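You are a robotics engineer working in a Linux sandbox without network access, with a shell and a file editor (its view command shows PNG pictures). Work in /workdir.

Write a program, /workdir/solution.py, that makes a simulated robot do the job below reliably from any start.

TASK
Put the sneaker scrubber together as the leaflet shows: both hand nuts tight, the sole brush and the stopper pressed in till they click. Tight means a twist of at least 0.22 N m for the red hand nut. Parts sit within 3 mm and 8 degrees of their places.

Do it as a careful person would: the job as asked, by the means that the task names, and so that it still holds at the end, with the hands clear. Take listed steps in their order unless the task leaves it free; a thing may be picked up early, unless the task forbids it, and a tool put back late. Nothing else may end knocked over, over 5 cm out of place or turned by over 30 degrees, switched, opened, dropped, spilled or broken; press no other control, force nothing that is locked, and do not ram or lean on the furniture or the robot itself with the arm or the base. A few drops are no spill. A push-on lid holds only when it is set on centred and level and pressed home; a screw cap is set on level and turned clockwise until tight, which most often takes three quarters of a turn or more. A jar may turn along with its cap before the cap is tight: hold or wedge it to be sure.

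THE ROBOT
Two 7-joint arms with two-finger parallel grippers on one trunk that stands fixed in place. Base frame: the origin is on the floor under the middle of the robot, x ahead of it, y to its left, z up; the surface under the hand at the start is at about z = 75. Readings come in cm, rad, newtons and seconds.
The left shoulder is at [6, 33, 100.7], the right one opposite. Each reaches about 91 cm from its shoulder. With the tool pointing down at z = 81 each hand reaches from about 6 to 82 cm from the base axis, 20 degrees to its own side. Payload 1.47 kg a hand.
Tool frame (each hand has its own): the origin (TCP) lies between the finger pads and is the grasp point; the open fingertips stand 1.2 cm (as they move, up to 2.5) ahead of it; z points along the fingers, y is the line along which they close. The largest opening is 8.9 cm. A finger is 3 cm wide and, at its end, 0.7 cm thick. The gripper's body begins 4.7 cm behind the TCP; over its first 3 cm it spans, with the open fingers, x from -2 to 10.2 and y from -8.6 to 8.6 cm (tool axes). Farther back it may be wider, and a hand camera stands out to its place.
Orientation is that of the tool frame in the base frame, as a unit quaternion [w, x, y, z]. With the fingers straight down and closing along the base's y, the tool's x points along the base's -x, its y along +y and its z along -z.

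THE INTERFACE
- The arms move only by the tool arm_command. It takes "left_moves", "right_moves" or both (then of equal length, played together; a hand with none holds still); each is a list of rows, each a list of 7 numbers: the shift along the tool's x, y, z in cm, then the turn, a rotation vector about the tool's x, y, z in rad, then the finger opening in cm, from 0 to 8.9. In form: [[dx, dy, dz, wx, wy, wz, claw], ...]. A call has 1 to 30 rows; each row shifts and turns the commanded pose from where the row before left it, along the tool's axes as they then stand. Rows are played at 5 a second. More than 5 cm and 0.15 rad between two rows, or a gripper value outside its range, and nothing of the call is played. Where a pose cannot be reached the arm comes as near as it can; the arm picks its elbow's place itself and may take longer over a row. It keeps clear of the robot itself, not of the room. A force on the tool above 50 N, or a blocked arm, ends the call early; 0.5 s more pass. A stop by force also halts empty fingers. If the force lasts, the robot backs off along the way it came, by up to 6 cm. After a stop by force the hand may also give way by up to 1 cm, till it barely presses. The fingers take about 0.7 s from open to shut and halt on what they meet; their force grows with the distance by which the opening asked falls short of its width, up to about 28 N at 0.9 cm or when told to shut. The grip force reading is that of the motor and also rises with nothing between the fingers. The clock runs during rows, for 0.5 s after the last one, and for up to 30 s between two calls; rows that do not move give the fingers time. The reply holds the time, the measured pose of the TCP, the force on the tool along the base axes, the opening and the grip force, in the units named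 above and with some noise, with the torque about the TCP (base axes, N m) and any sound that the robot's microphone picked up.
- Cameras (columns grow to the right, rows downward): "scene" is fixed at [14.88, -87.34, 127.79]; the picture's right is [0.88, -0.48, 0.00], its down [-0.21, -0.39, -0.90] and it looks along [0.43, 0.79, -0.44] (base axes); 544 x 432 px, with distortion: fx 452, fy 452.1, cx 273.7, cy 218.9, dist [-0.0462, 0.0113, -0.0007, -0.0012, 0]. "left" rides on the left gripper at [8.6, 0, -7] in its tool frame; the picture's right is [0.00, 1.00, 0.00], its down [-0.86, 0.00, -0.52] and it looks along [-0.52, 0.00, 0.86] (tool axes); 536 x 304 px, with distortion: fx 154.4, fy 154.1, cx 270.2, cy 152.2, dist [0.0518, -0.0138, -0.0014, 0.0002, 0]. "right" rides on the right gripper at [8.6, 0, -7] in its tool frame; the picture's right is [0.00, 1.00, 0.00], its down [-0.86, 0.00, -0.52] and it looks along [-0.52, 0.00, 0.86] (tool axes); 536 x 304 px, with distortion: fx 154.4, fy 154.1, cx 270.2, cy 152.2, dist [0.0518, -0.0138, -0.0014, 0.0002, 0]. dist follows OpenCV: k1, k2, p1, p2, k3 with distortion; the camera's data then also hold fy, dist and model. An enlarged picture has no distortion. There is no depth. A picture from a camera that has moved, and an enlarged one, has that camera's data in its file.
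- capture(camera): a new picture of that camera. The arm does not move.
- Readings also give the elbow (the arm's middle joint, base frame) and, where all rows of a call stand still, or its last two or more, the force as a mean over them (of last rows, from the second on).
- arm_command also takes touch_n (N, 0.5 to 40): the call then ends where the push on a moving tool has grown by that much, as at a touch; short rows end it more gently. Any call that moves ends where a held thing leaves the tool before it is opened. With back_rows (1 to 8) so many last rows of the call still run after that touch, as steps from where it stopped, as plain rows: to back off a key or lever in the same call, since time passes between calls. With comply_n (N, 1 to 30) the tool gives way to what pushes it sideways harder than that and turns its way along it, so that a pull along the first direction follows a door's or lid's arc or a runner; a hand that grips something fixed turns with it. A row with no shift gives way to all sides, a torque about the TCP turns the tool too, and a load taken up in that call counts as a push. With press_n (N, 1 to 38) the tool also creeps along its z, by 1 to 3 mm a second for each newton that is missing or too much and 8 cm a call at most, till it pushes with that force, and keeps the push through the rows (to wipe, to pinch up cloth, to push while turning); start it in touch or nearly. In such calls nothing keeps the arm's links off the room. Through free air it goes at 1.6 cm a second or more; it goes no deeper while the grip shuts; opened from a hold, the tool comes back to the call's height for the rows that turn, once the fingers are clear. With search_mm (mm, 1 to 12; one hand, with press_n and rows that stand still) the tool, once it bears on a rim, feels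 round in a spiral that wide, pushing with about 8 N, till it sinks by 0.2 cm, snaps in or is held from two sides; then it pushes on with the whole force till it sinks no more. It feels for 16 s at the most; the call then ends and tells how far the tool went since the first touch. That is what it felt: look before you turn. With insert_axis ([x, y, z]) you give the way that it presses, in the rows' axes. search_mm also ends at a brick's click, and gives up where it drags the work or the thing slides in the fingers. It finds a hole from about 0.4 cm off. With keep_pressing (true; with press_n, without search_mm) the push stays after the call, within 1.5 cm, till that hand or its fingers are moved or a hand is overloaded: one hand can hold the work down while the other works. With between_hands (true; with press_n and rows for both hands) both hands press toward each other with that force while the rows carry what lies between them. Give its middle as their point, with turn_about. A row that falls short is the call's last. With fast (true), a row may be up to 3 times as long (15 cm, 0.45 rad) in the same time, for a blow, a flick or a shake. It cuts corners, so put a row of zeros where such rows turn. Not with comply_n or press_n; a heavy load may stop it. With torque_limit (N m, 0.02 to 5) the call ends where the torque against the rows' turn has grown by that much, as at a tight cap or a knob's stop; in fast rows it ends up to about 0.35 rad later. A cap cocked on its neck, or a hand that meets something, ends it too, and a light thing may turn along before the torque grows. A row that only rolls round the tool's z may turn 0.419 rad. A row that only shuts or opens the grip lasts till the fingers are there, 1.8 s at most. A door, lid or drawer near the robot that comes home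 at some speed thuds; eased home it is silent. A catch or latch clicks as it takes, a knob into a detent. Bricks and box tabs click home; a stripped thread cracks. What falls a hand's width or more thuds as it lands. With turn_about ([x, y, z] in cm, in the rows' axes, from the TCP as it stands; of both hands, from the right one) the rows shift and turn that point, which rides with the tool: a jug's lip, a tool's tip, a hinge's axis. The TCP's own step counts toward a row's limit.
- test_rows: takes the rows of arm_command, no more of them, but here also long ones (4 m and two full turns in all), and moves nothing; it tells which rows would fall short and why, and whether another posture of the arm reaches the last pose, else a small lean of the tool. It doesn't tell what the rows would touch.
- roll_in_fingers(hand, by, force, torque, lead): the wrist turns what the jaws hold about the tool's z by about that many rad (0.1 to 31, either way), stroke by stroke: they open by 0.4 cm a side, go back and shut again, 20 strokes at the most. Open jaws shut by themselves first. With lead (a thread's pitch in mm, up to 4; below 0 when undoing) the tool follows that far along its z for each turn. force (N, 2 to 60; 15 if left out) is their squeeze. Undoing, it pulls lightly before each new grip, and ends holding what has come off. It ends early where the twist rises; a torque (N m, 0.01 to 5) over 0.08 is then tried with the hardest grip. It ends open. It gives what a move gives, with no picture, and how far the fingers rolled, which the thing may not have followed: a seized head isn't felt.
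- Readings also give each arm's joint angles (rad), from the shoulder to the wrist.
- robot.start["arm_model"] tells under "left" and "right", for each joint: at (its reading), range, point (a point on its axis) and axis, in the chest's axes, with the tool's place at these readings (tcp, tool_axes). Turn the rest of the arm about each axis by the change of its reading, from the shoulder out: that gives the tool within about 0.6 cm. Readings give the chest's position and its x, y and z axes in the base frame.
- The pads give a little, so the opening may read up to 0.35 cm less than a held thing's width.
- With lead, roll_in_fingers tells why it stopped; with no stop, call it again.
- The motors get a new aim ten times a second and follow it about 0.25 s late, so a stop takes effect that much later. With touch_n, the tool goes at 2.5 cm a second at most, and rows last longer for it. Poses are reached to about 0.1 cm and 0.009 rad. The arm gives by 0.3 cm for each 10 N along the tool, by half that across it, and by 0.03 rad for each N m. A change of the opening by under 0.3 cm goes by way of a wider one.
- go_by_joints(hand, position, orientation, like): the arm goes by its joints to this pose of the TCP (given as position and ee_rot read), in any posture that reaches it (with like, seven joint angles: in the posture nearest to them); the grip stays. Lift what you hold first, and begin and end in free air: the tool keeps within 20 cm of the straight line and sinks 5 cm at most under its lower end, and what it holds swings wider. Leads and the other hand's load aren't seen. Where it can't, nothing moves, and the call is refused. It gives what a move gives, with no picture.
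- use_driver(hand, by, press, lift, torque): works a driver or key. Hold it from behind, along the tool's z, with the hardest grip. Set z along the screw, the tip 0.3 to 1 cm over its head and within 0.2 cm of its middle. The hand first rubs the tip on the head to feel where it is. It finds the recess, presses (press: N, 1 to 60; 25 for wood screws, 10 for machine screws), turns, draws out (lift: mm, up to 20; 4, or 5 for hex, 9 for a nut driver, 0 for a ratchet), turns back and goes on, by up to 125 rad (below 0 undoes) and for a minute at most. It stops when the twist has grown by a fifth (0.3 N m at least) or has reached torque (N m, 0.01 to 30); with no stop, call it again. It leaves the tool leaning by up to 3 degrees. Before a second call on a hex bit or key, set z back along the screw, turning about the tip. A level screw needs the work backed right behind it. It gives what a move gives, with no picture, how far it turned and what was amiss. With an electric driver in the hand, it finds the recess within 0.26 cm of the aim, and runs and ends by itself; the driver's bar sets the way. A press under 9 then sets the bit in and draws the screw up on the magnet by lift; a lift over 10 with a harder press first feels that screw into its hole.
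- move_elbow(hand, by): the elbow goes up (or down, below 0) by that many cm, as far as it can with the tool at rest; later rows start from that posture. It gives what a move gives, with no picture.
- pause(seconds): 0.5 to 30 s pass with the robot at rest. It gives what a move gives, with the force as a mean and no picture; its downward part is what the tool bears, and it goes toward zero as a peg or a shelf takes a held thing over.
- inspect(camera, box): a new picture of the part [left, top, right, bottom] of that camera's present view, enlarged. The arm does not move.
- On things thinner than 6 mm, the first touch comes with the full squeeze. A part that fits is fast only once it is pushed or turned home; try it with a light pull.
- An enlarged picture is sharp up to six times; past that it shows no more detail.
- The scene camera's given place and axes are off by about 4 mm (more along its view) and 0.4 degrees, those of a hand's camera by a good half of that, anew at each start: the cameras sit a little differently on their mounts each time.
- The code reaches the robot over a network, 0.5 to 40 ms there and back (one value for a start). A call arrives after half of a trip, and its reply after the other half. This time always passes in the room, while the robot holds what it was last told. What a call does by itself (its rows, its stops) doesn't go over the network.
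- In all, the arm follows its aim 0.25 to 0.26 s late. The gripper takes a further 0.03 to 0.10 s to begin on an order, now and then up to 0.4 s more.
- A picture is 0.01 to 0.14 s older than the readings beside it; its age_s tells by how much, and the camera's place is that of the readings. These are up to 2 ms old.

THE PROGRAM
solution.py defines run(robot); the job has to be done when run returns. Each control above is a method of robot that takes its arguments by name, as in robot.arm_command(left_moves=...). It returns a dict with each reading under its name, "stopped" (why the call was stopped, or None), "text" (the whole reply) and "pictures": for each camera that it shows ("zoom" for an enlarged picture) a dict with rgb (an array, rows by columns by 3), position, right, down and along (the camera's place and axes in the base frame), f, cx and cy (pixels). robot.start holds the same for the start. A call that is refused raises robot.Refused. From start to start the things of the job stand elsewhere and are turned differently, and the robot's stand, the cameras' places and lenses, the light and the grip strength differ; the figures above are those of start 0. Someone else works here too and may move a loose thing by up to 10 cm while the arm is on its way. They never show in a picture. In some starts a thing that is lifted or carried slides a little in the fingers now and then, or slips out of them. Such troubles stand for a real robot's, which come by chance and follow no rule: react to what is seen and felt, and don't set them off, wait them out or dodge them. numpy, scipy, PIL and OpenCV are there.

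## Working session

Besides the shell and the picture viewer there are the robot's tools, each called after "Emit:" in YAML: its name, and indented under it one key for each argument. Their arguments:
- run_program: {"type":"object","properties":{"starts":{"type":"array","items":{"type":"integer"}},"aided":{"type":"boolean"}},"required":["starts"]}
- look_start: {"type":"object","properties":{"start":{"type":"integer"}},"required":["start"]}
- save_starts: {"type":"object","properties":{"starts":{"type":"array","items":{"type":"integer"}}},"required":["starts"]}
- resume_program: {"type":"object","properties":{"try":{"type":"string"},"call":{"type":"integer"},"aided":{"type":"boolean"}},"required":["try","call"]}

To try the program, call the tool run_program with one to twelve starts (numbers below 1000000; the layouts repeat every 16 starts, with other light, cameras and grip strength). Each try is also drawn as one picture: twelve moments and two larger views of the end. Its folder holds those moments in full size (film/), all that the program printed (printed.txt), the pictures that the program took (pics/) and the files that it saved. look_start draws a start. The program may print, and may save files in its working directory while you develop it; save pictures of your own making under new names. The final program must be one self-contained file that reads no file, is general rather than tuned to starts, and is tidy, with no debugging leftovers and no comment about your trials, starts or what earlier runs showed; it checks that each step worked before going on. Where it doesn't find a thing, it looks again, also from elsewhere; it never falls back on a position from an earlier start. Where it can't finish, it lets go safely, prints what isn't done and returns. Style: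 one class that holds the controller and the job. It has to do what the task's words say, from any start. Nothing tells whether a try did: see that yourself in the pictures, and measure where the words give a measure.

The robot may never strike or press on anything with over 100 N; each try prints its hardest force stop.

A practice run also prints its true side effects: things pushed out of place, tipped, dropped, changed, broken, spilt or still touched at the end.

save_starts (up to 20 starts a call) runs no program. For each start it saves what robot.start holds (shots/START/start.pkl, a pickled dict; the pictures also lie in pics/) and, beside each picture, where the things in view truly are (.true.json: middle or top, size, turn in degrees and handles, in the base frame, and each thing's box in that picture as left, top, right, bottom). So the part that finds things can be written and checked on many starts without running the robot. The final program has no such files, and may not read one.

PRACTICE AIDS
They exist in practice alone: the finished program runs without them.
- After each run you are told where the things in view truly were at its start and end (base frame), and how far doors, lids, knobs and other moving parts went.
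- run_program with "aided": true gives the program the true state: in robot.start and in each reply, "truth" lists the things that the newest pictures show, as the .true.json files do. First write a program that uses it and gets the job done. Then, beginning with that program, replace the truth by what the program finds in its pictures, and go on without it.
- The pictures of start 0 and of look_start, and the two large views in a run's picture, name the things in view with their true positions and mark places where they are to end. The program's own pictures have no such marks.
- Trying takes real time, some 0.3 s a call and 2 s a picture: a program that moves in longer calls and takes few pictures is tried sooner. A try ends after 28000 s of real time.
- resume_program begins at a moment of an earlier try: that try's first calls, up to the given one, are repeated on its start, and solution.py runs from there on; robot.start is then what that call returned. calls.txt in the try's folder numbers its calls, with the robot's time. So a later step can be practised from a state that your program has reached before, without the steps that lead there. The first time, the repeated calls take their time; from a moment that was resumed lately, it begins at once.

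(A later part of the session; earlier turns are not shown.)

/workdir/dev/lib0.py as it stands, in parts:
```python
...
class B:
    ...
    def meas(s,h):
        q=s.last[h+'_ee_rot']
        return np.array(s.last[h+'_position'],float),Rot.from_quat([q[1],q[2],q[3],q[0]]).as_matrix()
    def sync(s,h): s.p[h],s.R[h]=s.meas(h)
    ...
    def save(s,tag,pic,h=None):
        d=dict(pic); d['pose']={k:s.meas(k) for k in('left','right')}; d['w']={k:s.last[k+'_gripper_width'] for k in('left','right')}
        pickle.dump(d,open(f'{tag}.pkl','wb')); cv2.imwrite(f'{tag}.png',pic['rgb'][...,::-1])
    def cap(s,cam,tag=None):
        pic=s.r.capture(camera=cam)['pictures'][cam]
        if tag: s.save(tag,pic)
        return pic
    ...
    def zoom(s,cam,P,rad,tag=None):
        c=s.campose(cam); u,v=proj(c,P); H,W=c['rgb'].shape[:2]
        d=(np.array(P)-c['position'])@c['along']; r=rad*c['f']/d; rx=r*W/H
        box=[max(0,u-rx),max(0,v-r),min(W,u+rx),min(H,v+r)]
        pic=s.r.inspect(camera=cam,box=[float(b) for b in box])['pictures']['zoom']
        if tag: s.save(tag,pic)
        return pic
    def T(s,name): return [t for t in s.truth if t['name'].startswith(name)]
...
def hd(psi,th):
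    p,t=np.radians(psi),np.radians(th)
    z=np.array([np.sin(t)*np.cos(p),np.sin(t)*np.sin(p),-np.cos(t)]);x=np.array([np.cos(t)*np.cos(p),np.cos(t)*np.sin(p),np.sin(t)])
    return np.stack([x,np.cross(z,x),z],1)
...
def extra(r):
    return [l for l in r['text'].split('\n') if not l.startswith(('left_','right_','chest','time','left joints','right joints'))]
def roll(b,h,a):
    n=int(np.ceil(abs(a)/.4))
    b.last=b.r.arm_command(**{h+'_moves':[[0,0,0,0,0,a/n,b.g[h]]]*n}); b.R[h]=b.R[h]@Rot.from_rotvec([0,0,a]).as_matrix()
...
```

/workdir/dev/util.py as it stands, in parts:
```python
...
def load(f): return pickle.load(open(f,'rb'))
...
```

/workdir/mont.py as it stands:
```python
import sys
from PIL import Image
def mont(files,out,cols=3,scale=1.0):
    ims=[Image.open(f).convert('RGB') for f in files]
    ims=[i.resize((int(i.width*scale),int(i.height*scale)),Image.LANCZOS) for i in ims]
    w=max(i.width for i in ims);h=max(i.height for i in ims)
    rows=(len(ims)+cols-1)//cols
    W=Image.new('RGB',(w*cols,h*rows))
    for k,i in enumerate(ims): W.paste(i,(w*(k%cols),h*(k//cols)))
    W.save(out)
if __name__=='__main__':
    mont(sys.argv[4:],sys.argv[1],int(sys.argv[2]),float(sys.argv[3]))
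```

```bash
cd /workdir; cd runs/005_start2; cut -c1-230 printed.txt | head -48; python3 ../../mont.py ../../m1.png 4 0.8 a[012356].png c*.png
```

```text
grip 8.8 [ 53.89 -11.58  75.15] F [0.12, -0.12, 0.39] [-0.03, 0.01, 0.01] w 1.51 27.5 []
over 12.0 [61.63 -6.87 81.86] F [0.41, 0.46, -0.16] [0.01, 0.0, 0.0] w 1.51 28.0 []
touch 15.7 [61.71 -6.97 80.75] F [-1.2, -0.2, -0.8] [0.01, 0.02, 0.0] w 1.51 28.4 ['stopped in row 16 (right hand): the force on the tool changed by as much as was asked; the commanded pose now ']
push 16.8 [61.62 -6.94 80.76] F [0.24, -0.13, -0.23] [0.05, 0.02, 0.01] w 1.51 28.5 []
push 17.9 [61.65 -6.97 80.71] F [-0.86, -0.82, 2.24] [0.0, 0.01, -0.02] w 1.51 27.2 []
push 19.0 [61.67 -6.97 80.68] F [-2.19, -1.56, 4.88] [0.01, 0.06, -0.01] w 1.51 28.0 []
push 20.1 [61.59 -7.   80.37] F [0.33, -1.15, 0.09] [-0.02, -0.03, 0.01] w 1.51 27.9 []
push 21.2 [61.62 -6.99 80.34] F [-0.82, -2.62, 1.55] [-0.07, 0.02, 0.01] w 1.51 28.1 []
push 22.4 [61.63 -6.99 80.25] F [-2.18, -3.19, 3.8] [-0.15, 0.05, 0.0] w 1.46 27.8 ['heard: snap']
push 23.5 [61.63 -6.99 80.25] F [-4.63, -3.27, 4.65] [-0.14, 0.08, 0.0] w 1.46 27.8 []
push 24.6 [61.63 -7.   80.25] F [-1.16, -2.18, 3.54] [-0.14, 0.09, 0.0] w 1.46 27.6 []
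push 25.7 [61.63 -7.   80.24] F [-3.1, -2.67, 6.48] [-0.12, 0.09, 0.04] w 1.46 27.6 []
push 26.8 [61.63 -7.   80.24] F [-2.92, -2.67, 6.53] [-0.15, 0.1, 0.0] w 1.46 28.1 []
push 27.9 [61.63 -6.99 80.24] F [-4.2, -3.55, 9.78] [-0.16, 0.13, 0.01] w 1.46 28.0 []
push 29.0 [61.63 -6.99 80.24] F [-4.42, -3.58, 9.83] [-0.14, 0.13, -0.01] w 1.46 28.2 []
grip 39.9 [42.44  5.79 74.94] F [0.06, 0.04, 0.21] [-0.03, 0.02, 0.02] w 4.01 27.9 []
over 46.7 [67.7  -7.35 81.92] F [0.16, 0.09, -0.79] [0.01, -0.02, 0.01] w 4.01 28.2 []
touch 51.0 [67.84 -7.26 80.45] F [-0.8, -1.4, 0.4] [0.01, 0.03, 0.03] w 4.01 28.1 ['stopped in row 19 (right hand): the force on the tool changed by as much as was asked; the commanded pose now ']
push 52.1 [67.85 -7.26 80.45] F [-3.5, -0.33, 2.08] [0.0, 0.05, 0.03] w 4.01 27.8 []
push 53.2 [67.85 -7.26 80.44] F [-3.16, -0.29, 2.06] [-0.01, 0.0, 0.01] w 4.01 27.9 []
push 54.3 [67.8  -7.34 80.26] F [-0.25, 0.52, -0.88] [0.02, 0.02, -0.01] w 4.01 27.9 []
push 55.4 [67.8  -7.33 80.26] F [-0.13, 0.47, 0.08] [0.03, 0.05, -0.01] w 4.01 28.1 []
push 56.5 [67.82 -7.33 80.06] F [-3.02, 0.37, 1.58] [-0.01, 0.09, 0.04] w 4.01 27.9 []
push 57.6 [67.82 -7.32 80.05] F [-3.74, -0.56, 3.32] [-0.01, 0.09, 0.05] w 4.01 28.3 []
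push 58.7 [67.82 -7.32 80.04] F [-4.1, -0.15, 2.83] [0.01, 0.12, 0.04] w 4.01 28.3 []
push 59.8 [67.76 -7.32 79.96] F [-3.15, -0.32, 3.33] [-0.08, 0.15, 0.03] w 4.01 28.2 ['heard: snap']
push 61.0 [67.77 -7.32 79.96] F [-2.54, -0.6, 4.05] [-0.11, 0.18, 0.06] w 4.01 27.9 []
push 62.0 [67.76 -7.31 79.96] F [-5.06, -2.28, 6.48] [-0.11, 0.19, 0.07] w 4.01 27.9 []
push 63.2 [67.76 -7.31 79.96] F [-8.55, -2.85, 8.65] [-0.14, 0.2, 0.04] w 4.01 27.7 []
push 64.3 [67.76 -7.31 79.96] F [-9.38, -3.15, 10.16] [-0.09, 0.19, 0.04] w 4.01 27.9 []
push 65.4 [67.76 -7.31 79.96] F [-10.41, -3.46, 11.14] [-0.11, 0.25, 0.05] w 4.01 27.9 []
push 66.5 [67.77 -7.31 79.96] F [-8.61, -1.91, 11.57] [-0.1, 0.27, 0.02] w 4.01 27.5 []
grip 78.8 [40.31 45.65 91.62] F [-0.12, 0.04, -0.05] [0.0, 0.0, 0.0] w 0.0 21.8 []
over 83.4 [ 36.93  32.62 104.73] F [-0.1, 0.11, -0.27] [-0.02, -0.03, 0.03] w 0.0 22.3 []
Traceback (most recent call last):
  File "solution.py", line 125, in run
    at(P+23*Z,R,loc); R=hd(-30,45); S=C-9.3*ex; at(S+98*Z,R,loc,still=1); at(S+95.5*Z,R,loc,step=.5,still=3); st('over',loc); b.zoom(h,S+(95.5+top)*Z,2.8,'c1'+n)
                                                                                                                              ~~~~~~^^^^^^^^^^^^^^^^^^^^^^^^^^^^^
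  File "solution.py", line 53, in zoom
    pic=s.r.inspect(camera=cam,box=[float(b) for b in box])['pictures']['zoom']
        ~~~~~~~~~~~^^^^^^^^^^^^^^^^^^^^^^^^^^^^^^^^^^^^^^^^
```

View /workdir/m1.png

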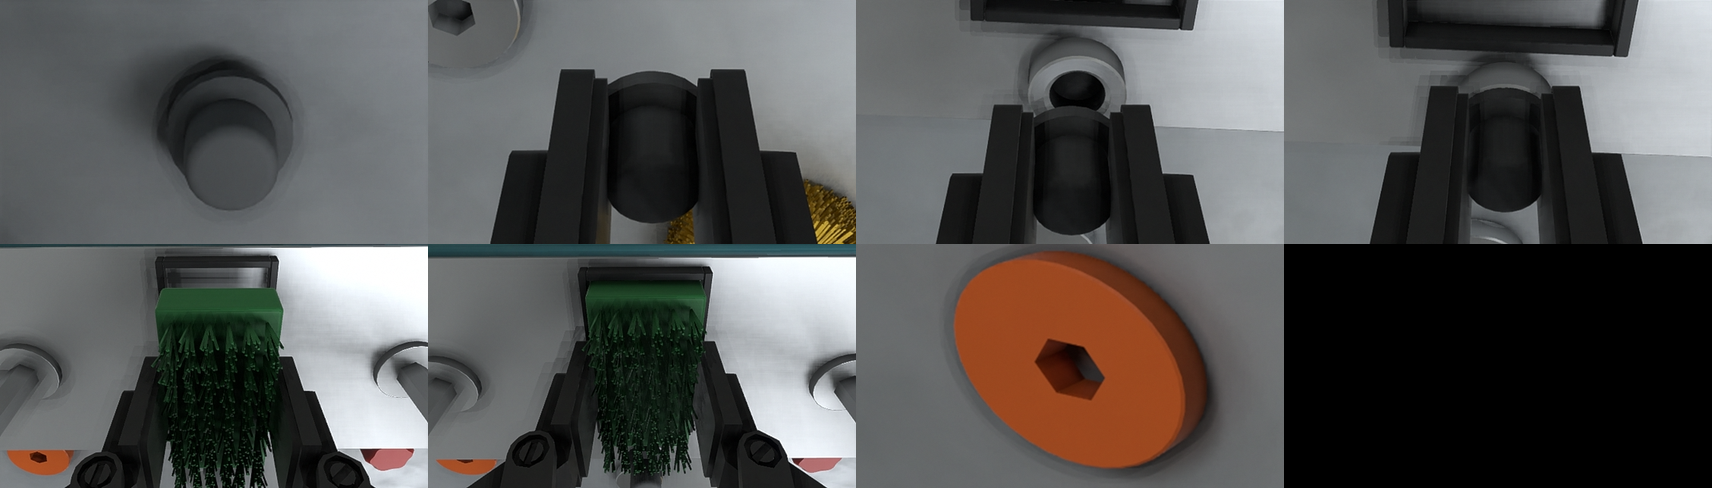

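```bash
cd /workdir && cat > dev/e4.py <<'E'
np.set_printoptions(precision=2,suppress=True)
import sys
def run(robot):
    b=B(robot); log=open('log.txt','w')
    pickle.dump(b.truth,open('truth.pkl','wb'))
    t=b.T('scrubber')[0]; C=np.array([*t['centre'][:2],0]); Z=np.array([0,0,1.]); CAM=np.array([8.55,0,-7])
    J=[]
    def go(h,p,R,g=None,**k):
        b.go(h,p,R,g,**k); e=extra(b.last)
        if e: print(h,p,e,file=log); b.sync(h)
        J.append((h,*b.meas(h),b.last[h+'_joint angles']))
    for h,s in(('left',1),('right',-1)):
        q=b.last[h+'_joint angles'][6]
        go(h,[*b.p[h][:2],110],None); roll(b,h,-np.sign(q)*np.pi); go(h,[40,30*s,110],hd(0,0))
    for h,s,ys in(('left',1,[26]),('right',-1,[-32,-3])):
        R=hd(0,15)
        for k,y in enumerate(ys):
            for x in (38,57,76)[::(-1)**k]:
                R=hd(np.degrees(np.arctan2(y-33*s,x-6))*0,15)
                go(h,np.array([x,y,117])-R@CAM,R,8.9,still=3)
                b.save(f'sv_{x}_{y}',robot.inspect(camera=h,box=[170,52,370,165])['pictures']['zoom'])
                if x==57: b.cap(h,f'wide_{y}')
        az=np.degrees(np.arctan2(C[1]-33*s,C[0]-6))
        for i,(ps,th,off) in enumerate(((az,15,[-4,0,122]),(az-55,20,[-5,0,109]),(az,45,[-3,0,111]),(az+55,20,[-5,0,109]))):
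            R=hd(ps,th); go(h,C+off-R@CAM,R,8.9,still=5); b.zoom(h,C+80*Z,10,f'cal_{h}{i}')
        R=hd(0,20); go(h,[45,25*s,108],R,4,still=3); b.zoom(h,b.p[h]+R@[0,0,1],3,f'fin_{h}4')
        go(h,[45,25*s,108],R,8,still=3); b.zoom(h,b.p[h]+R@[0,0,1],3.6,f'fin_{h}8')
        go(h,[40,30*s,110],hd(0,0),8.9)
    b.zoom('scene',C+[22,0,89],17,'leaflet')
    pickle.dump(J,open('J.pkl','wb'))
E
cat dev/lib0.py dev/e4.py > solution.py
```

```text
(no output)
```

Emit:
run_program:
  starts: [0,4,7,10,11,12,14,15]
  aided: true

```text
start 0: the program ran to its end; ended at 50 s after 54 calls; force stops 1, the hardest at 50 N; side effects: none; picture: runs/006_start0/film.png
truly, at the start (base frame, cm): scrubber base middle [69.9, -5.7, 85.0], turned -95.0 degrees; orange splash ring middle [42.6, -16.0, 75.5], turned 163.0 degrees; orange splash ring middle [76.4, 18.5, 75.5], turned -110.0 degrees; black brush middle [63.4, 21.0, 76.6], turned -91.0 degrees; black brush middle [70.4, -45.1, 76.6], turned -89.0 degrees; yellow brush middle [46.5, -41.5, 76.6], turned 170.0 degrees; yellow brush middle [47.7, 35.5, 76.6], turned -61.0 degrees; blue spacer middle [44.9, -5.6, 75.9], turned -98.0 degrees; blue spacer middle [74.8, -25.4, 75.9], turned -158.0 degrees; white brush middle [47.4, 21.6, 76.6], turned -160.0 degrees; white brush middle [64.6, -32.5, 76.6], turned -94.0 degrees; steel clamp ring middle [47.4, -25.0, 75.4], turned -125.0 degrees; steel clamp ring middle [72.3, 28.8, 75.4], turned -160.0 degrees; red hand nut middle [46.7, 7.2, 76.2], turned 43.0 degrees; red hand nut middle [81.6, -22.0, 76.2], turned 17.0 degrees; green sole brush middle [51.6, -13.7, 76.5], turned -21.0 degrees
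truly, at the end (base frame, cm): scrubber base middle [69.9, -5.7, 85.0], turned -95.0 degrees; orange splash ring middle [42.6, -16.0, 75.5], turned 163.0 degrees; orange splash ring middle [76.4, 18.5, 75.5], turned -110.0 degrees; black brush middle [63.4, 21.0, 76.6], turned -91.0 degrees; black brush middle [70.4, -45.1, 76.6], turned -89.0 degrees; yellow brush middle [46.5, -41.5, 76.6], turned 170.0 degrees; yellow brush middle [47.7, 35.5, 76.6], turned -61.0 degrees; blue spacer middle [44.9, -5.6, 75.9], turned -98.0 degrees; blue spacer middle [74.8, -25.4, 75.9], turned -158.0 degrees; white brush middle [47.4, 21.6, 76.6], turned -160.0 degrees; white brush middle [64.6, -32.5, 76.6], turned -94.0 degrees; steel clamp ring middle [47.4, -25.0, 75.4], turned -125.0 degrees; steel clamp ring middle [72.3, 28.8, 75.4], turned -160.0 degrees; red hand nut middle [46.7, 7.2, 76.2], turned 43.0 degrees; red hand nut middle [81.6, -22.0, 76.2], turned 17.0 degrees; green sole brush middle [51.6, -13.7, 76.5], turned -21.0 degrees
STOP stopped in row 2 (left hand): the force on the tool passed its limit at 50 N (the readings are from after the stop); the commanded pose is now the measured one

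start 4: the program ran to its end; ended at 59 s after 54 calls; force stops 0; side effects: none; picture: runs/006_start4/film.png
truly, at the start (base frame, cm): scrubber base middle [55.0, 1.1, 85.0], turned -98.0 degrees; orange splash ring middle [31.8, -13.3, 75.5], turned 0.0 degrees; orange splash ring middle [60.3, 22.4, 75.5], turned -173.0 degrees; black brush middle [52.7, 33.7, 76.6], turned -28.0 degrees; black brush middle [46.0, -34.5, 76.6], turned -113.0 degrees; yellow brush middle [62.5, -23.6, 76.6], turned 96.0 degrees; yellow brush middle [79.3, 25.8, 76.6], turned -76.0 degrees; blue spacer middle [67.9, -0.4, 75.9], turned 148.0 degrees; blue spacer middle [60.4, -44.1, 75.9], turned 25.0 degrees; white brush middle [32.8, 27.9, 76.6], turned 16.0 degrees; white brush middle [50.1, -23.3, 76.6], turned -107.0 degrees; steel clamp ring middle [39.6, -20.6, 75.4], turned -2.0 degrees; steel clamp ring middle [36.2, 16.9, 75.4], turned 97.0 degrees; red hand nut middle [42.7, 12.0, 76.2], turned -157.0 degrees; red hand nut middle [70.3, -34.5, 76.2], turned 62.0 degrees; green sole brush middle [38.8, 3.4, 76.5], turned -41.0 degrees
truly, at the end (base frame, cm): scrubber base middle [55.0, 1.1, 85.0], turned -98.0 degrees; orange splash ring middle [31.8, -13.3, 75.5], turned 0.0 degrees; orange splash ring middle [60.3, 22.4, 75.5], turned -173.0 degrees; black brush middle [52.7, 33.7, 76.6], turned -28.0 degrees; black brush middle [46.0, -34.5, 76.6], turned -113.0 degrees; yellow brush middle [62.5, -23.6, 76.6], turned 96.0 degrees; yellow brush middle [79.3, 25.8, 76.6], turned -76.0 degrees; blue spacer middle [67.9, -0.4, 75.9], turned 148.0 degrees; blue spacer middle [60.4, -44.1, 75.9], turned 25.0 degrees; white brush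 middle [32.8, 27.9, 76.6], turned 16.0 degrees; white brush middle [50.1, -23.3, 76.6], turned -107.0 degrees; steel clamp ring middle [39.6, -20.6, 75.4], turned -2.0 degrees; steel clamp ring middle [36.2, 16.9, 75.4], turned 97.0 degrees; red hand nut middle [42.7, 12.0, 76.2], turned -157.0 degrees; red hand nut middle [70.3, -34.5, 76.2], turned 62.0 degrees; green sole brush middle [38.8, 3.4, 76.5], turned -41.0 degrees
STOP stopped in row 1 (left hand): the arm was blocked (forearm on something outside); the commanded pose is now the measured one
STOP stopped in row 2 (left hand): the arm was blocked (forearm on something outside); the commanded pose is now the measured one
STOP stopped in row 2 (left hand): the arm was blocked (forearm on something outside); the commanded pose is now the measured one
STOP stopped in row 2 (left hand): the arm was blocked (forearm on something outside); the commanded pose is now the measured one
STOP stopped in row 2 (left hand): the arm was blocked; the commanded pose is now the measured one

start 7: the program ran to its end; ended at 64 s after 54 calls; force stops 0; side effects: pressed on wallx- with the arm or base; picture: runs/006_start7/film.png
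truly, at the start (base frame, cm): scrubber base middle [48.5, -9.2, 85.0], turned -88.0 degrees; orange splash ring middle [31.5, -13.0, 75.5], turned 36.0 degrees; orange splash ring middle [72.6, 21.2, 75.5], turned 116.0 degrees; black brush middle [48.1, 15.7, 76.6], turned -92.0 degrees; black brush middle [33.2, -43.7, 76.6], turned 132.0 degrees; yellow brush middle [34.3, -24.9, 76.6], turned -57.0 degrees; yellow brush middle [40.0, 27.4, 76.6], turned -96.0 degrees; blue spacer middle [61.6, -7.3, 75.9], turned -19.0 degrees; blue spacer middle [61.9, -41.8, 75.9], turned 21.0 degrees; white brush middle [34.4, 9.7, 76.6], turned -83.0 degrees; white brush middle [50.9, -35.1, 76.6], turned 163.0 degrees; steel clamp ring middle [50.4, -47.1, 75.4], turned -94.0 degrees; steel clamp ring middle [53.0, 25.0, 75.4], turned -112.0 degrees; red hand nut middle [56.7, 13.0, 76.2], turned -45.0 degrees; red hand nut middle [62.4, -25.6, 76.2], turned -77.0 degrees; green sole brush middle [30.7, -3.1, 76.5], turned 54.0 degrees
truly, at the end (base frame, cm): scrubber base middle [48.5, -9.2, 85.0], turned -88.0 degrees; orange splash ring middle [31.5, -13.0, 75.5], turned 36.0 degrees; orange splash ring middle [72.6, 21.2, 75.5], turned 116.0 degrees; black brush middle [48.1, 15.7, 76.6], turned -92.0 degrees; black brush middle [33.2, -43.7, 76.6], turned 132.0 degrees; yellow brush middle [34.3, -24.9, 76.6], turned -57.0 degrees; yellow brush middle [40.0, 27.4, 76.6], turned -96.0 degrees; blue spacer middle [61.6, -7.3, 75.9], turned -19.0 degrees; blue spacer middle [61.9, -41.8, 75.9], turned 21.0 degrees; white brush middle [34.4, 9.7, 76.6], turned -83.0 degrees; white brush middle [50.9, -35.1, 76.6], turned 163.0 degrees; steel clamp ring middle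 [50.4, -47.1, 75.4], turned -94.0 degrees; steel clamp ring middle [53.0, 25.0, 75.4], turned -112.0 degrees; red hand nut middle [56.7, 13.0, 76.2], turned -45.0 degrees; red hand nut middle [62.4, -25.6, 76.2], turned -77.0 degrees; green sole brush middle [30.7, -3.1, 76.5], turned 54.0 degrees
STOP stopped in row 4 (left hand): the arm was blocked (forearm on something outside); the commanded pose is now the measured one
STOP stopped in row 2 (left hand): the arm was blocked (forearm on something outside); the commanded pose is now the measured one
STOP stopped in row 1 (left hand): the arm was blocked (forearm on something outside); the commanded pose is now the measured one

start 10: the program crashed; ended at 13 s after 15 calls; force stops 1, the hardest at 50 N; side effects: none; picture: runs/006_start10/film.png
truly, at the start (base frame, cm): scrubber base middle [67.7, -5.7, 85.0], turned 92.0 degrees; orange splash ring middle [50.4, -20.3, 75.5], turned 175.0 degrees; orange splash ring middle [80.6, 21.0, 75.5], turned 156.0 degrees; black brush middle [57.2, 16.2, 76.6], turned -70.0 degrees; black brush middle [54.7, -41.0, 76.6], turned 162.0 degrees; yellow brush middle [41.8, -42.2, 76.6], turned 25.0 degrees; yellow brush middle [53.5, 31.0, 76.6], turned -151.0 degrees; blue spacer middle [40.5, 0.8, 75.9], turned -97.0 degrees; blue spacer middle [70.8, -44.4, 75.9], turned -46.0 degrees; white brush middle [42.4, 20.1, 76.6], turned -84.0 degrees; white brush middle [60.1, -29.1, 76.6], turned -104.0 degrees; steel clamp ring middle [48.0, -13.3, 75.4], turned -55.0 degrees; steel clamp ring middle [63.3, 27.2, 75.4], turned 108.0 degrees; red hand nut middle [36.7, 6.8, 76.2], turned 0.0 degrees; red hand nut middle [50.9, -28.9, 76.2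], turned 28.0 degrees; green sole brush middle [52.6, 0.4, 76.5], turned 104.0 degrees
truly, at the end (base frame, cm): scrubber base middle [67.7, -5.7, 85.0], turned 92.0 degrees; orange splash ring middle [50.4, -20.3, 75.5], turned 175.0 degrees; orange splash ring middle [80.6, 21.0, 75.5], turned 156.0 degrees; black brush middle [57.2, 16.2, 76.6], turned -70.0 degrees; black brush middle [54.7, -41.0, 76.6], turned 162.0 degrees; yellow brush middle [41.8, -42.2, 76.6], turned 25.0 degrees; yellow brush middle [53.5, 31.0, 76.6], turned -151.0 degrees; blue spacer middle [40.5, 0.8, 75.9], turned -97.0 degrees; blue spacer middle [70.8, -44.4, 75.9], turned -46.0 degrees; white brush middle [42.4, 20.1, 76.6], turned -84.0 degrees; white brush middle [60.1, -29.1, 76.6], turned -104.0 degrees; steel clamp ring middle [48.0, -13.3, 75.4], turned -55.0 degrees; steel clamp ring middle [63.3, 27.2, 75.4], turned 108.0 degrees; red hand nut middle [36.7, 6.8, 76.2], turned 0.0 degrees; red hand nut middle [50.9, -28.9, 76.2], turned 28.0 degrees; green sole brush middle [52.6, 0.4, 76.5], turned 104.0 degrees
STOP stopped in row 4 (left hand): the force on the tool passed its limit at 50 N (the readings are from after the stop); the commanded pose is now the measured one
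Traceback (most recent call last):
  File "solution.py", line 109, in run
    R=hd(ps,th); go(h,C+off-R@CAM,R,8.9,still=5); b.zoom(h,C+80*Z,10,f'cal_{h}{i}')
                                                  ~~~~~~^^^^^^^^^^^^^^^^^^^^^^^^^^^
  File "solution.py", line 53, in zoom
    pic=s.r.inspect(camera=cam,box=[float(b) for b in box])['pictures']['zoom']
        ~~~~~~~~~~~^^^^^^^^^^^^^^^^^^^^^^^^^^^^^^^^^^^^^^^^
Refused: -25.33249851994615 is not a number from 0 to 304

start 11: the program ran to its end; ended at 51 s after 54 calls; force stops 1, the hardest at 50 N; side effects: none; picture: runs/006_start11/film.png
truly, at the start (base frame, cm): scrubber base middle [66.0, -1.0, 85.0], turned -90.0 degrees; orange splash ring middle [46.1, -7.9, 75.5], turned 25.0 degrees; orange splash ring middle [82.4, 31.2, 75.5], turned 77.0 degrees; black brush middle [72.9, 21.4, 76.6], turned -98.0 degrees; black brush middle [75.7, -34.0, 76.6], turned 180.0 degrees; yellow brush middle [48.8, -23.6, 76.6], turned -87.0 degrees; yellow brush middle [53.8, 42.6, 76.6], turned 119.0 degrees; blue spacer middle [49.1, 9.3, 75.9], turned 41.0 degrees; blue spacer middle [76.3, -0.1, 75.9], turned -77.0 degrees; white brush middle [45.2, 18.5, 76.6], turned -106.0 degrees; white brush middle [62.4, -28.3, 76.6], turned -131.0 degrees; steel clamp ring middle [55.0, -3.0, 75.4], turned 84.0 degrees; steel clamp ring middle [63.9, 37.4, 75.4], turned -176.0 degrees; red hand nut middle [55.6, -14.5, 76.2], turned 73.0 degrees; red hand nut middle [77.8, -16.1, 76.2], turned -133.0 degrees; green sole brush middle [44.9, 0.8, 76.5], turned -1.0 degrees
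truly, at the end (base frame, cm): scrubber base middle [66.0, -1.0, 85.0], turned -90.0 degrees; orange splash ring middle [46.1, -7.9, 75.5], turned 25.0 degrees; orange splash ring middle [82.4, 31.2, 75.5], turned 77.0 degrees; black brush middle [72.9, 21.4, 76.6], turned -98.0 degrees; black brush middle [75.7, -34.0, 76.6], turned 180.0 degrees; yellow brush middle [48.8, -23.6, 76.6], turned -87.0 degrees; yellow brush middle [53.8, 42.6, 76.6], turned 119.0 degrees; blue spacer middle [49.1, 9.3, 75.9], turned 41.0 degrees; blue spacer middle [76.3, -0.1, 75.9], turned -77.0 degrees; white brush middle [45.2, 18.5, 76.6], turned -106.0 degrees; white brush middle [62.4, -28.3, 76.6], turned -131.0 degrees; steel clamp ring middle [55.0, -3.0, 75.4], turned 84.0 degrees; steel clamp ring middle [63.9, 37.4, 75.4], turned -176.0 degrees; red hand nut middle [55.6, -14.5, 76.2], turned 73.0 degrees; red hand nut middle [77.8, -16.1, 76.2], turned -133.0 degrees; green sole brush middle [44.9, 0.8, 76.5], turned -1.0 degrees
STOP stopped in row 2 (left hand): the force on the tool passed its limit at 50 N (the readings are from after the stop); the commanded pose is now the measured one

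start 12: the program ran to its end; ended at 49 s after 54 calls; force stops 1, the hardest at 50 N; side effects: none; picture: runs/006_start12/film.png
truly, at the start (base frame, cm): scrubber base middle [49.6, -6.7, 85.0], turned 96.0 degrees; orange splash ring middle [36.5, -4.3, 75.5], turned -180.0 degrees; orange splash ring middle [55.6, 16.6, 75.5], turned -108.0 degrees; black brush middle [65.1, 32.2, 76.6], turned 44.0 degrees; black brush middle [38.3, -41.4, 76.6], turned 105.0 degrees; yellow brush middle [51.9, -41.8, 76.6], turned 142.0 degrees; yellow brush middle [49.7, 35.4, 76.6], turned -49.0 degrees; blue spacer middle [38.0, 10.6, 75.9], turned 8.0 degrees; blue spacer middle [62.2, -13.4, 75.9], turned 95.0 degrees; white brush middle [28.6, 22.4, 76.6], turned -91.0 degrees; white brush middle [49.4, -30.8, 76.6], turned -89.0 degrees; steel clamp ring middle [63.7, -36.9, 75.4], turned 73.0 degrees; steel clamp ring middle [40.4, 20.7, 75.4], turned -93.0 degrees; red hand nut middle [36.2, -11.5, 76.2], turned 94.0 degrees; red hand nut middle [61.5, 3.0, 76.2], turned -42.0 degrees; green sole brush middle [32.6, 3.2, 76.5], turned -71.0 degrees
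truly, at the end (base frame, cm): scrubber base middle [49.6, -6.7, 85.0], turned 96.0 degrees; orange splash ring middle [36.5, -4.3, 75.5], turned -180.0 degrees; orange splash ring middle [55.6, 16.6, 75.5], turned -108.0 degrees; black brush middle [65.1, 32.2, 76.6], turned 44.0 degrees; black brush middle [38.3, -41.4, 76.6], turned 105.0 degrees; yellow brush middle [51.9, -41.8, 76.6], turned 142.0 degrees; yellow brush middle [49.7, 35.4, 76.6], turned -49.0 degrees; blue spacer middle [38.0, 10.6, 75.9], turned 8.0 degrees; blue spacer middle [62.2, -13.4, 75.9], turned 95.0 degrees; white brush middle [28.6, 22.4, 76.6], turned -91.0 degrees; white brush middle [49.4, -30.8, 76.6], turned -89.0 degrees; steel clamp ring middle [63.7, -36.9, 75.4], turned 73.0 degrees; steel clamp ring middle [40.4, 20.7, 75.4], turned -93.0 degrees; red hand nut middle [36.2, -11.5, 76.2], turned 94.0 degrees; red hand nut middle [61.5, 3.0, 76.2], turned -42.0 degrees; green sole brush middle [32.6, 3.2, 76.5], turned -71.0 degrees
STOP stopped in row 2 (left hand): the force on the tool passed its limit at 50 N (the readings are from after the stop); the commanded pose is now the measured one

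start 14: the program ran to its end; ended at 63 s after 54 calls; force stops 0; side effects: pressed on wallx- with the arm or base; picture: runs/006_start14/film.png
truly, at the start (base frame, cm): scrubber base middle [66.6, -7.5, 85.0], turned -90.0 degrees; orange splash ring middle [43.1, -15.7, 75.5], turned 63.0 degrees; orange splash ring middle [63.3, 20.6, 75.5], turned -153.0 degrees; black brush middle [52.2, 16.7, 76.6], turned -82.0 degrees; black brush middle [52.6, -19.5, 76.6], turned 90.0 degrees; yellow brush middle [55.0, -38.9, 76.6], turned -32.0 degrees; yellow brush middle [56.7, 33.1, 76.6], turned -139.0 degrees; blue spacer middle [80.8, 17.3, 75.9], turned 21.0 degrees; blue spacer middle [45.0, -39.1, 75.9], turned -31.0 degrees; white brush middle [51.1, 5.1, 76.6], turned 51.0 degrees; white brush middle [70.7, -46.1, 76.6], turned -38.0 degrees; steel clamp ring middle [71.4, -30.4, 75.4], turned 166.0 degrees; steel clamp ring middle [71.6, 18.2, 75.4], turned -40.0 degrees; red hand nut middle [42.0, 4.3, 76.2], turned -28.0 degrees; red hand nut middle [77.8, -15.9, 76.2], turned 126.0 degrees; green sole brush middle [51.8, -8.4, 76.5], turned -96.0 degrees
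truly, at the end (base frame, cm): scrubber base middle [66.6, -7.5, 85.0], turned -90.0 degrees; orange splash ring middle [43.1, -15.7, 75.5], turned 63.0 degrees; orange splash ring middle [63.3, 20.6, 75.5], turned -153.0 degrees; black brush middle [52.2, 16.7, 76.6], turned -82.0 degrees; black brush middle [52.6, -19.5, 76.6], turned 90.0 degrees; yellow brush middle [55.0, -38.9, 76.6], turned -32.0 degrees; yellow brush middle [56.7, 33.1, 76.6], turned -139.0 degrees; blue spacer middle [80.8, 17.3, 75.9], turned 21.0 degrees; blue spacer middle [45.0, -39.1, 75.9], turned -31.0 degrees; white brush middle [51.1, 5.1, 76.6], turned 51.0 degrees; white brush middle [70.7, -46.1, 76.6], turned -38.0 degrees; steel clamp ring middle [71.4, -30.4, 75.4], turned 166.0 degrees; steel clamp ring middle [71.6, 18.2, 75.4], turned -40.0 degrees; red hand nut middle [42.0, 4.3, 76.2], turned -28.0 degrees; red hand nut middle [77.8, -15.9, 76.2], turned 126.0 degrees; green sole brush middle [51.8, -8.4, 76.5], turned -96.0 degrees
STOP stopped in row 4 (left hand): the arm was blocked (forearm on something outside); the commanded pose is now the measured one
STOP stopped in row 2 (left hand): the arm was blocked (forearm on something outside); the commanded pose is now the measured one
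STOP stopped in row 2 (left hand): the arm was blocked (forearm on something outside); the commanded pose is now the measured one
STOP stopped in row 9 (left hand): the arm was blocked (forearm on something outside); the commanded pose is now the measured one
STOP stopped in row 2 (left hand): the arm was blocked (forearm on something outside); the commanded pose is now the measured one
STOP stopped in row 2 (left hand): the arm was blocked (forearm on something outside); the commanded pose is now the measured one

start 15: the program crashed; ended at 14 s after 15 calls; force stops 1, the hardest at 50 N; side effects: none; picture: runs/006_start15/film.png
truly, at the start (base frame, cm): scrubber base middle [51.0, -6.0, 85.0], turned -90.0 degrees; orange splash ring middle [36.8, -18.3, 75.5], turned 72.0 degrees; orange splash ring middle [58.3, 18.8, 75.5], turned 123.0 degrees; black brush middle [46.8, 16.1, 76.6], turned -76.0 degrees; black brush middle [48.5, -40.3, 76.6], turned 93.0 degrees; yellow brush middle [33.1, -33.6, 76.6], turned -23.0 degrees; yellow brush middle [37.6, 29.9, 76.6], turned 30.0 degrees; blue spacer middle [37.7, 8.1, 75.9], turned -43.0 degrees; blue spacer middle [68.1, -25.1, 75.9], turned 35.0 degrees; white brush middle [35.0, 16.5, 76.6], turned -73.0 degrees; white brush middle [44.6, -28.0, 76.6], turned -106.0 degrees; steel clamp ring middle [39.6, -4.4, 75.4], turned 9.0 degrees; steel clamp ring middle [49.1, 33.8, 75.4], turned 14.0 degrees; red hand nut middle [29.0, 24.4, 76.2], turned -86.0 degrees; red hand nut middle [61.7, -0.4, 76.2], turned -15.0 degrees; green sole brush middle [31.5, -1.1, 76.5], turned -46.0 degrees
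truly, at the end (base frame, cm): scrubber base middle [51.0, -6.0, 85.0], turned -90.0 degrees; orange splash ring middle [36.8, -18.3, 75.5], turned 72.0 degrees; orange splash ring middle [58.3, 18.8, 75.5], turned 123.0 degrees; black brush middle [46.8, 16.1, 76.6], turned -76.0 degrees; black brush middle [48.5, -40.3, 76.6], turned 93.0 degrees; yellow brush middle [33.1, -33.6, 76.6], turned -23.0 degrees; yellow brush middle [37.6, 29.9, 76.6], turned 30.0 degrees; blue spacer middle [37.7, 8.1, 75.9], turned -43.0 degrees; blue spacer middle [68.1, -25.1, 75.9], turned 35.0 degrees; white brush middle [35.0, 16.5, 76.6], turned -73.0 degrees; white brush middle [44.6, -28.0, 76.6], turned -106.0 degrees; steel clamp ring middle [39.6, -4.4, 75.4], turned 9.0 degrees; steel clamp ring middle [49.1, 33.8, 75.4], turned 14.0 degrees; red hand nut middle [29.0, 24.4, 76.2], turned -86.0 degrees; red hand nut middle [61.7, -0.4, 76.2], turned -15.0 degrees; green sole brush middle [31.5, -1.1, 76.5], turned -46.0 degrees
STOP stopped in row 3 (left hand): the force on the tool passed its limit at 50 N (the readings are from after the stop); the commanded pose is now the measured one
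Traceback (most recent call last):
  File "solution.py", line 109, in run
    R=hd(ps,th); go(h,C+off-R@CAM,R,8.9,still=5); b.zoom(h,C+80*Z,10,f'cal_{h}{i}')
                                                  ~~~~~~^^^^^^^^^^^^^^^^^^^^^^^^^^^
  File "solution.py", line 53, in zoom
    pic=s.r.inspect(camera=cam,box=[float(b) for b in box])['pictures']['zoom']
        ~~~~~~~~~~~^^^^^^^^^^^^^^^^^^^^^^^^^^^^^^^^^^^^^^^^
Refused: 575.9338703869028 is not a number from 0 to 304
```

```bash
cd /workdir; ls runs; cat runs/*/log.txt | cut -c1-250 | head
```

```text
002_start2
003_start2
004_start2
005_start2
006_start0
006_start10
006_start11
006_start12
006_start14
006_start15
006_start4
006_start7
left [ 31.55  26.   108.03] ['stops so far: 1, the hardest at 50 N', 'stopped in row 2 (left hand): the force on the tool passed its limit at 50 N (the readings are from after the stop); the commanded pose is now the measured one']
left [ 50.55  26.   108.03] ["left hand out of reach, approached as far as the arm can: row 2 (row 2: the arm would meet the robot's body; short by 0.5 cm and 0.052 rad)", 'stops so far: 1, the hardest at 50 N']
left [ 69.55  26.   108.03] ["left hand out of reach, approached as far as the arm can: row 1 (row 1: the arm would meet the robot's body; short by 2.4 cm and 0.14 rad)", 'stops so far: 1, the hardest at 50 N']
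left [ 60.39  -2.36 113.03] ["left hand out of reach, approached as far as the arm can: row 1 (row 1: the arm would meet the robot's body; short by 3.7 cm and 0.087 rad)", 'stops so far: 1, the hardest at 50 N']
left [64.53 -0.07 99.5 ] ["left hand out of reach, approached as far as the arm can: row 1 (row 1: the arm would meet the robot's body; short by 3.7 cm and 0.035 rad)", 'stops so far: 1, the hardest at 50 N']
left [ 65.96  -5.13 100.  ] ["left hand out of reach, approached as far as the arm can: row 1 (row 1: the arm would meet the robot's body; short by 3.9 cm and 0.105 rad)", 'stops so far: 1, the hardest at 50 N']
left [59.74 -7.98 99.5 ] ["left hand out of reach, approached as far as the arm can: row 1 (row 1: the arm would meet the robot's body; short by 3.4 cm and 0.14 rad)", 'stops so far: 1, the hardest at 50 N']
left [45, 25, 108] ["left hand out of reach, approached as far as the arm can: row 1 (row 1: the arm would meet the robot's body; short by 1.4 cm and 0.14 rad)", 'stops so far: 1, the hardest at 50 N']
left [45, 25, 108] ["left hand out of reach, approached as far as the arm can: row 1 (row 1: the arm would meet the robot's body; short by 1.3 cm and 0.14 rad)", 'stops so far: 1, the hardest at 50 N']
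left [40, 30, 110] ["left hand out of reach, approached as far as the arm can: row 1 (row 1: the arm would meet the robot's body; short by 1.0 cm and 0.14 rad)", 'stops so far: 1, the hardest at 50 N']
```

```bash
cd /workdir && cat > t.py <<'E'
from dev.util import *
for s in (0,7):
    J=load(f'runs/006_start{s}/J.pkl')
    for j in J[:2]+[j for j in J if j[0]=='right'][:(14 if s==0 else 0)]: print(s,j[0],j[1],j[3])
E
python3 t.py; cd runs/006_start12; python3 ../../mont.py ../../m1.png 3 1.1 sv_*_-3.png sv_*_-32.png wide_-3.png wide_-32.png leaflet.png
```

```text
0 left [ 45.08  36.31 110.05] [-0.949, -0.394, 0.686, 1.946, 0.248, 1.508, 2.824]
0 left [ 41.1   43.3  110.04] [-2.658, -1.63, 0.48, 1.841, 1.196, 2.623, 2.803]
0 right [ 45.43  -9.1  109.97] [0.469, -0.054, 0.073, 1.723, 0.003, 1.473, -2.599]
0 right [ 39.98 -29.92 109.94] [0.216, -0.456, -0.096, 2.094, -0.038, 1.504, 0.131]
0 right [ 31.45 -31.98 107.95] [0.176, -1.014, -0.07, 2.539, -0.094, 1.361, 0.14]
0 right [ 50.64 -31.94 108.05] [0.197, -0.319, -0.147, 2.115, -0.066, 1.087, 0.075]
0 right [ 69.54 -32.12 107.96] [0.152, 0.347, -0.176, 1.358, 0.07, 1.178, -0.017]
0 right [ 69.48  -3.01 107.97] [0.513, 0.768, -0.079, 0.679, -0.065, 1.463, 0.463]
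0 right [ 50.53  -3.16 108.06] [0.681, 0.024, -0.026, 1.752, -0.173, 1.162, 0.705]
0 right [ 31.67  -2.95 108.1 ] [0.838, -0.419, 0.117, 2.175, -0.173, 1.23, 0.997]
0 right [ 60.    -8.09 112.91] [0.613, 0.211, -0.209, 1.401, 0.042, 1.269, 0.003]
0 right [60.03 -2.68 99.57] [0.901, 0.408, -0.356, 1.515, -0.195, 1.103, 1.213]
0 right [65.87 -6.17 99.97] [0.476, 0.222, -0.059, 2.049, -0.044, 0.082, 0.061]
0 right [ 63.64 -11.24  99.53] [-0.019, 0.377, 0.339, 1.564, 0.206, 1.065, -1.164]
0 right [ 45.02 -25.04 107.86] [-0.185, -0.583, 0.333, 2.335, 0.168, 1.019, 0.065]
0 right [ 45.04 -24.98 108.01] [-0.187, -0.581, 0.337, 2.328, 0.162, 1.025, 0.07]
7 left [ 39.37  24.66 109.82] [0.337, -0.45, -0.07, 2.094, -0.03, 1.496, -2.866]
7 left [ 37.87  19.59 109.76] [0.412, -0.442, -0.007, 2.093, -0.009, 1.492, -2.88]
```

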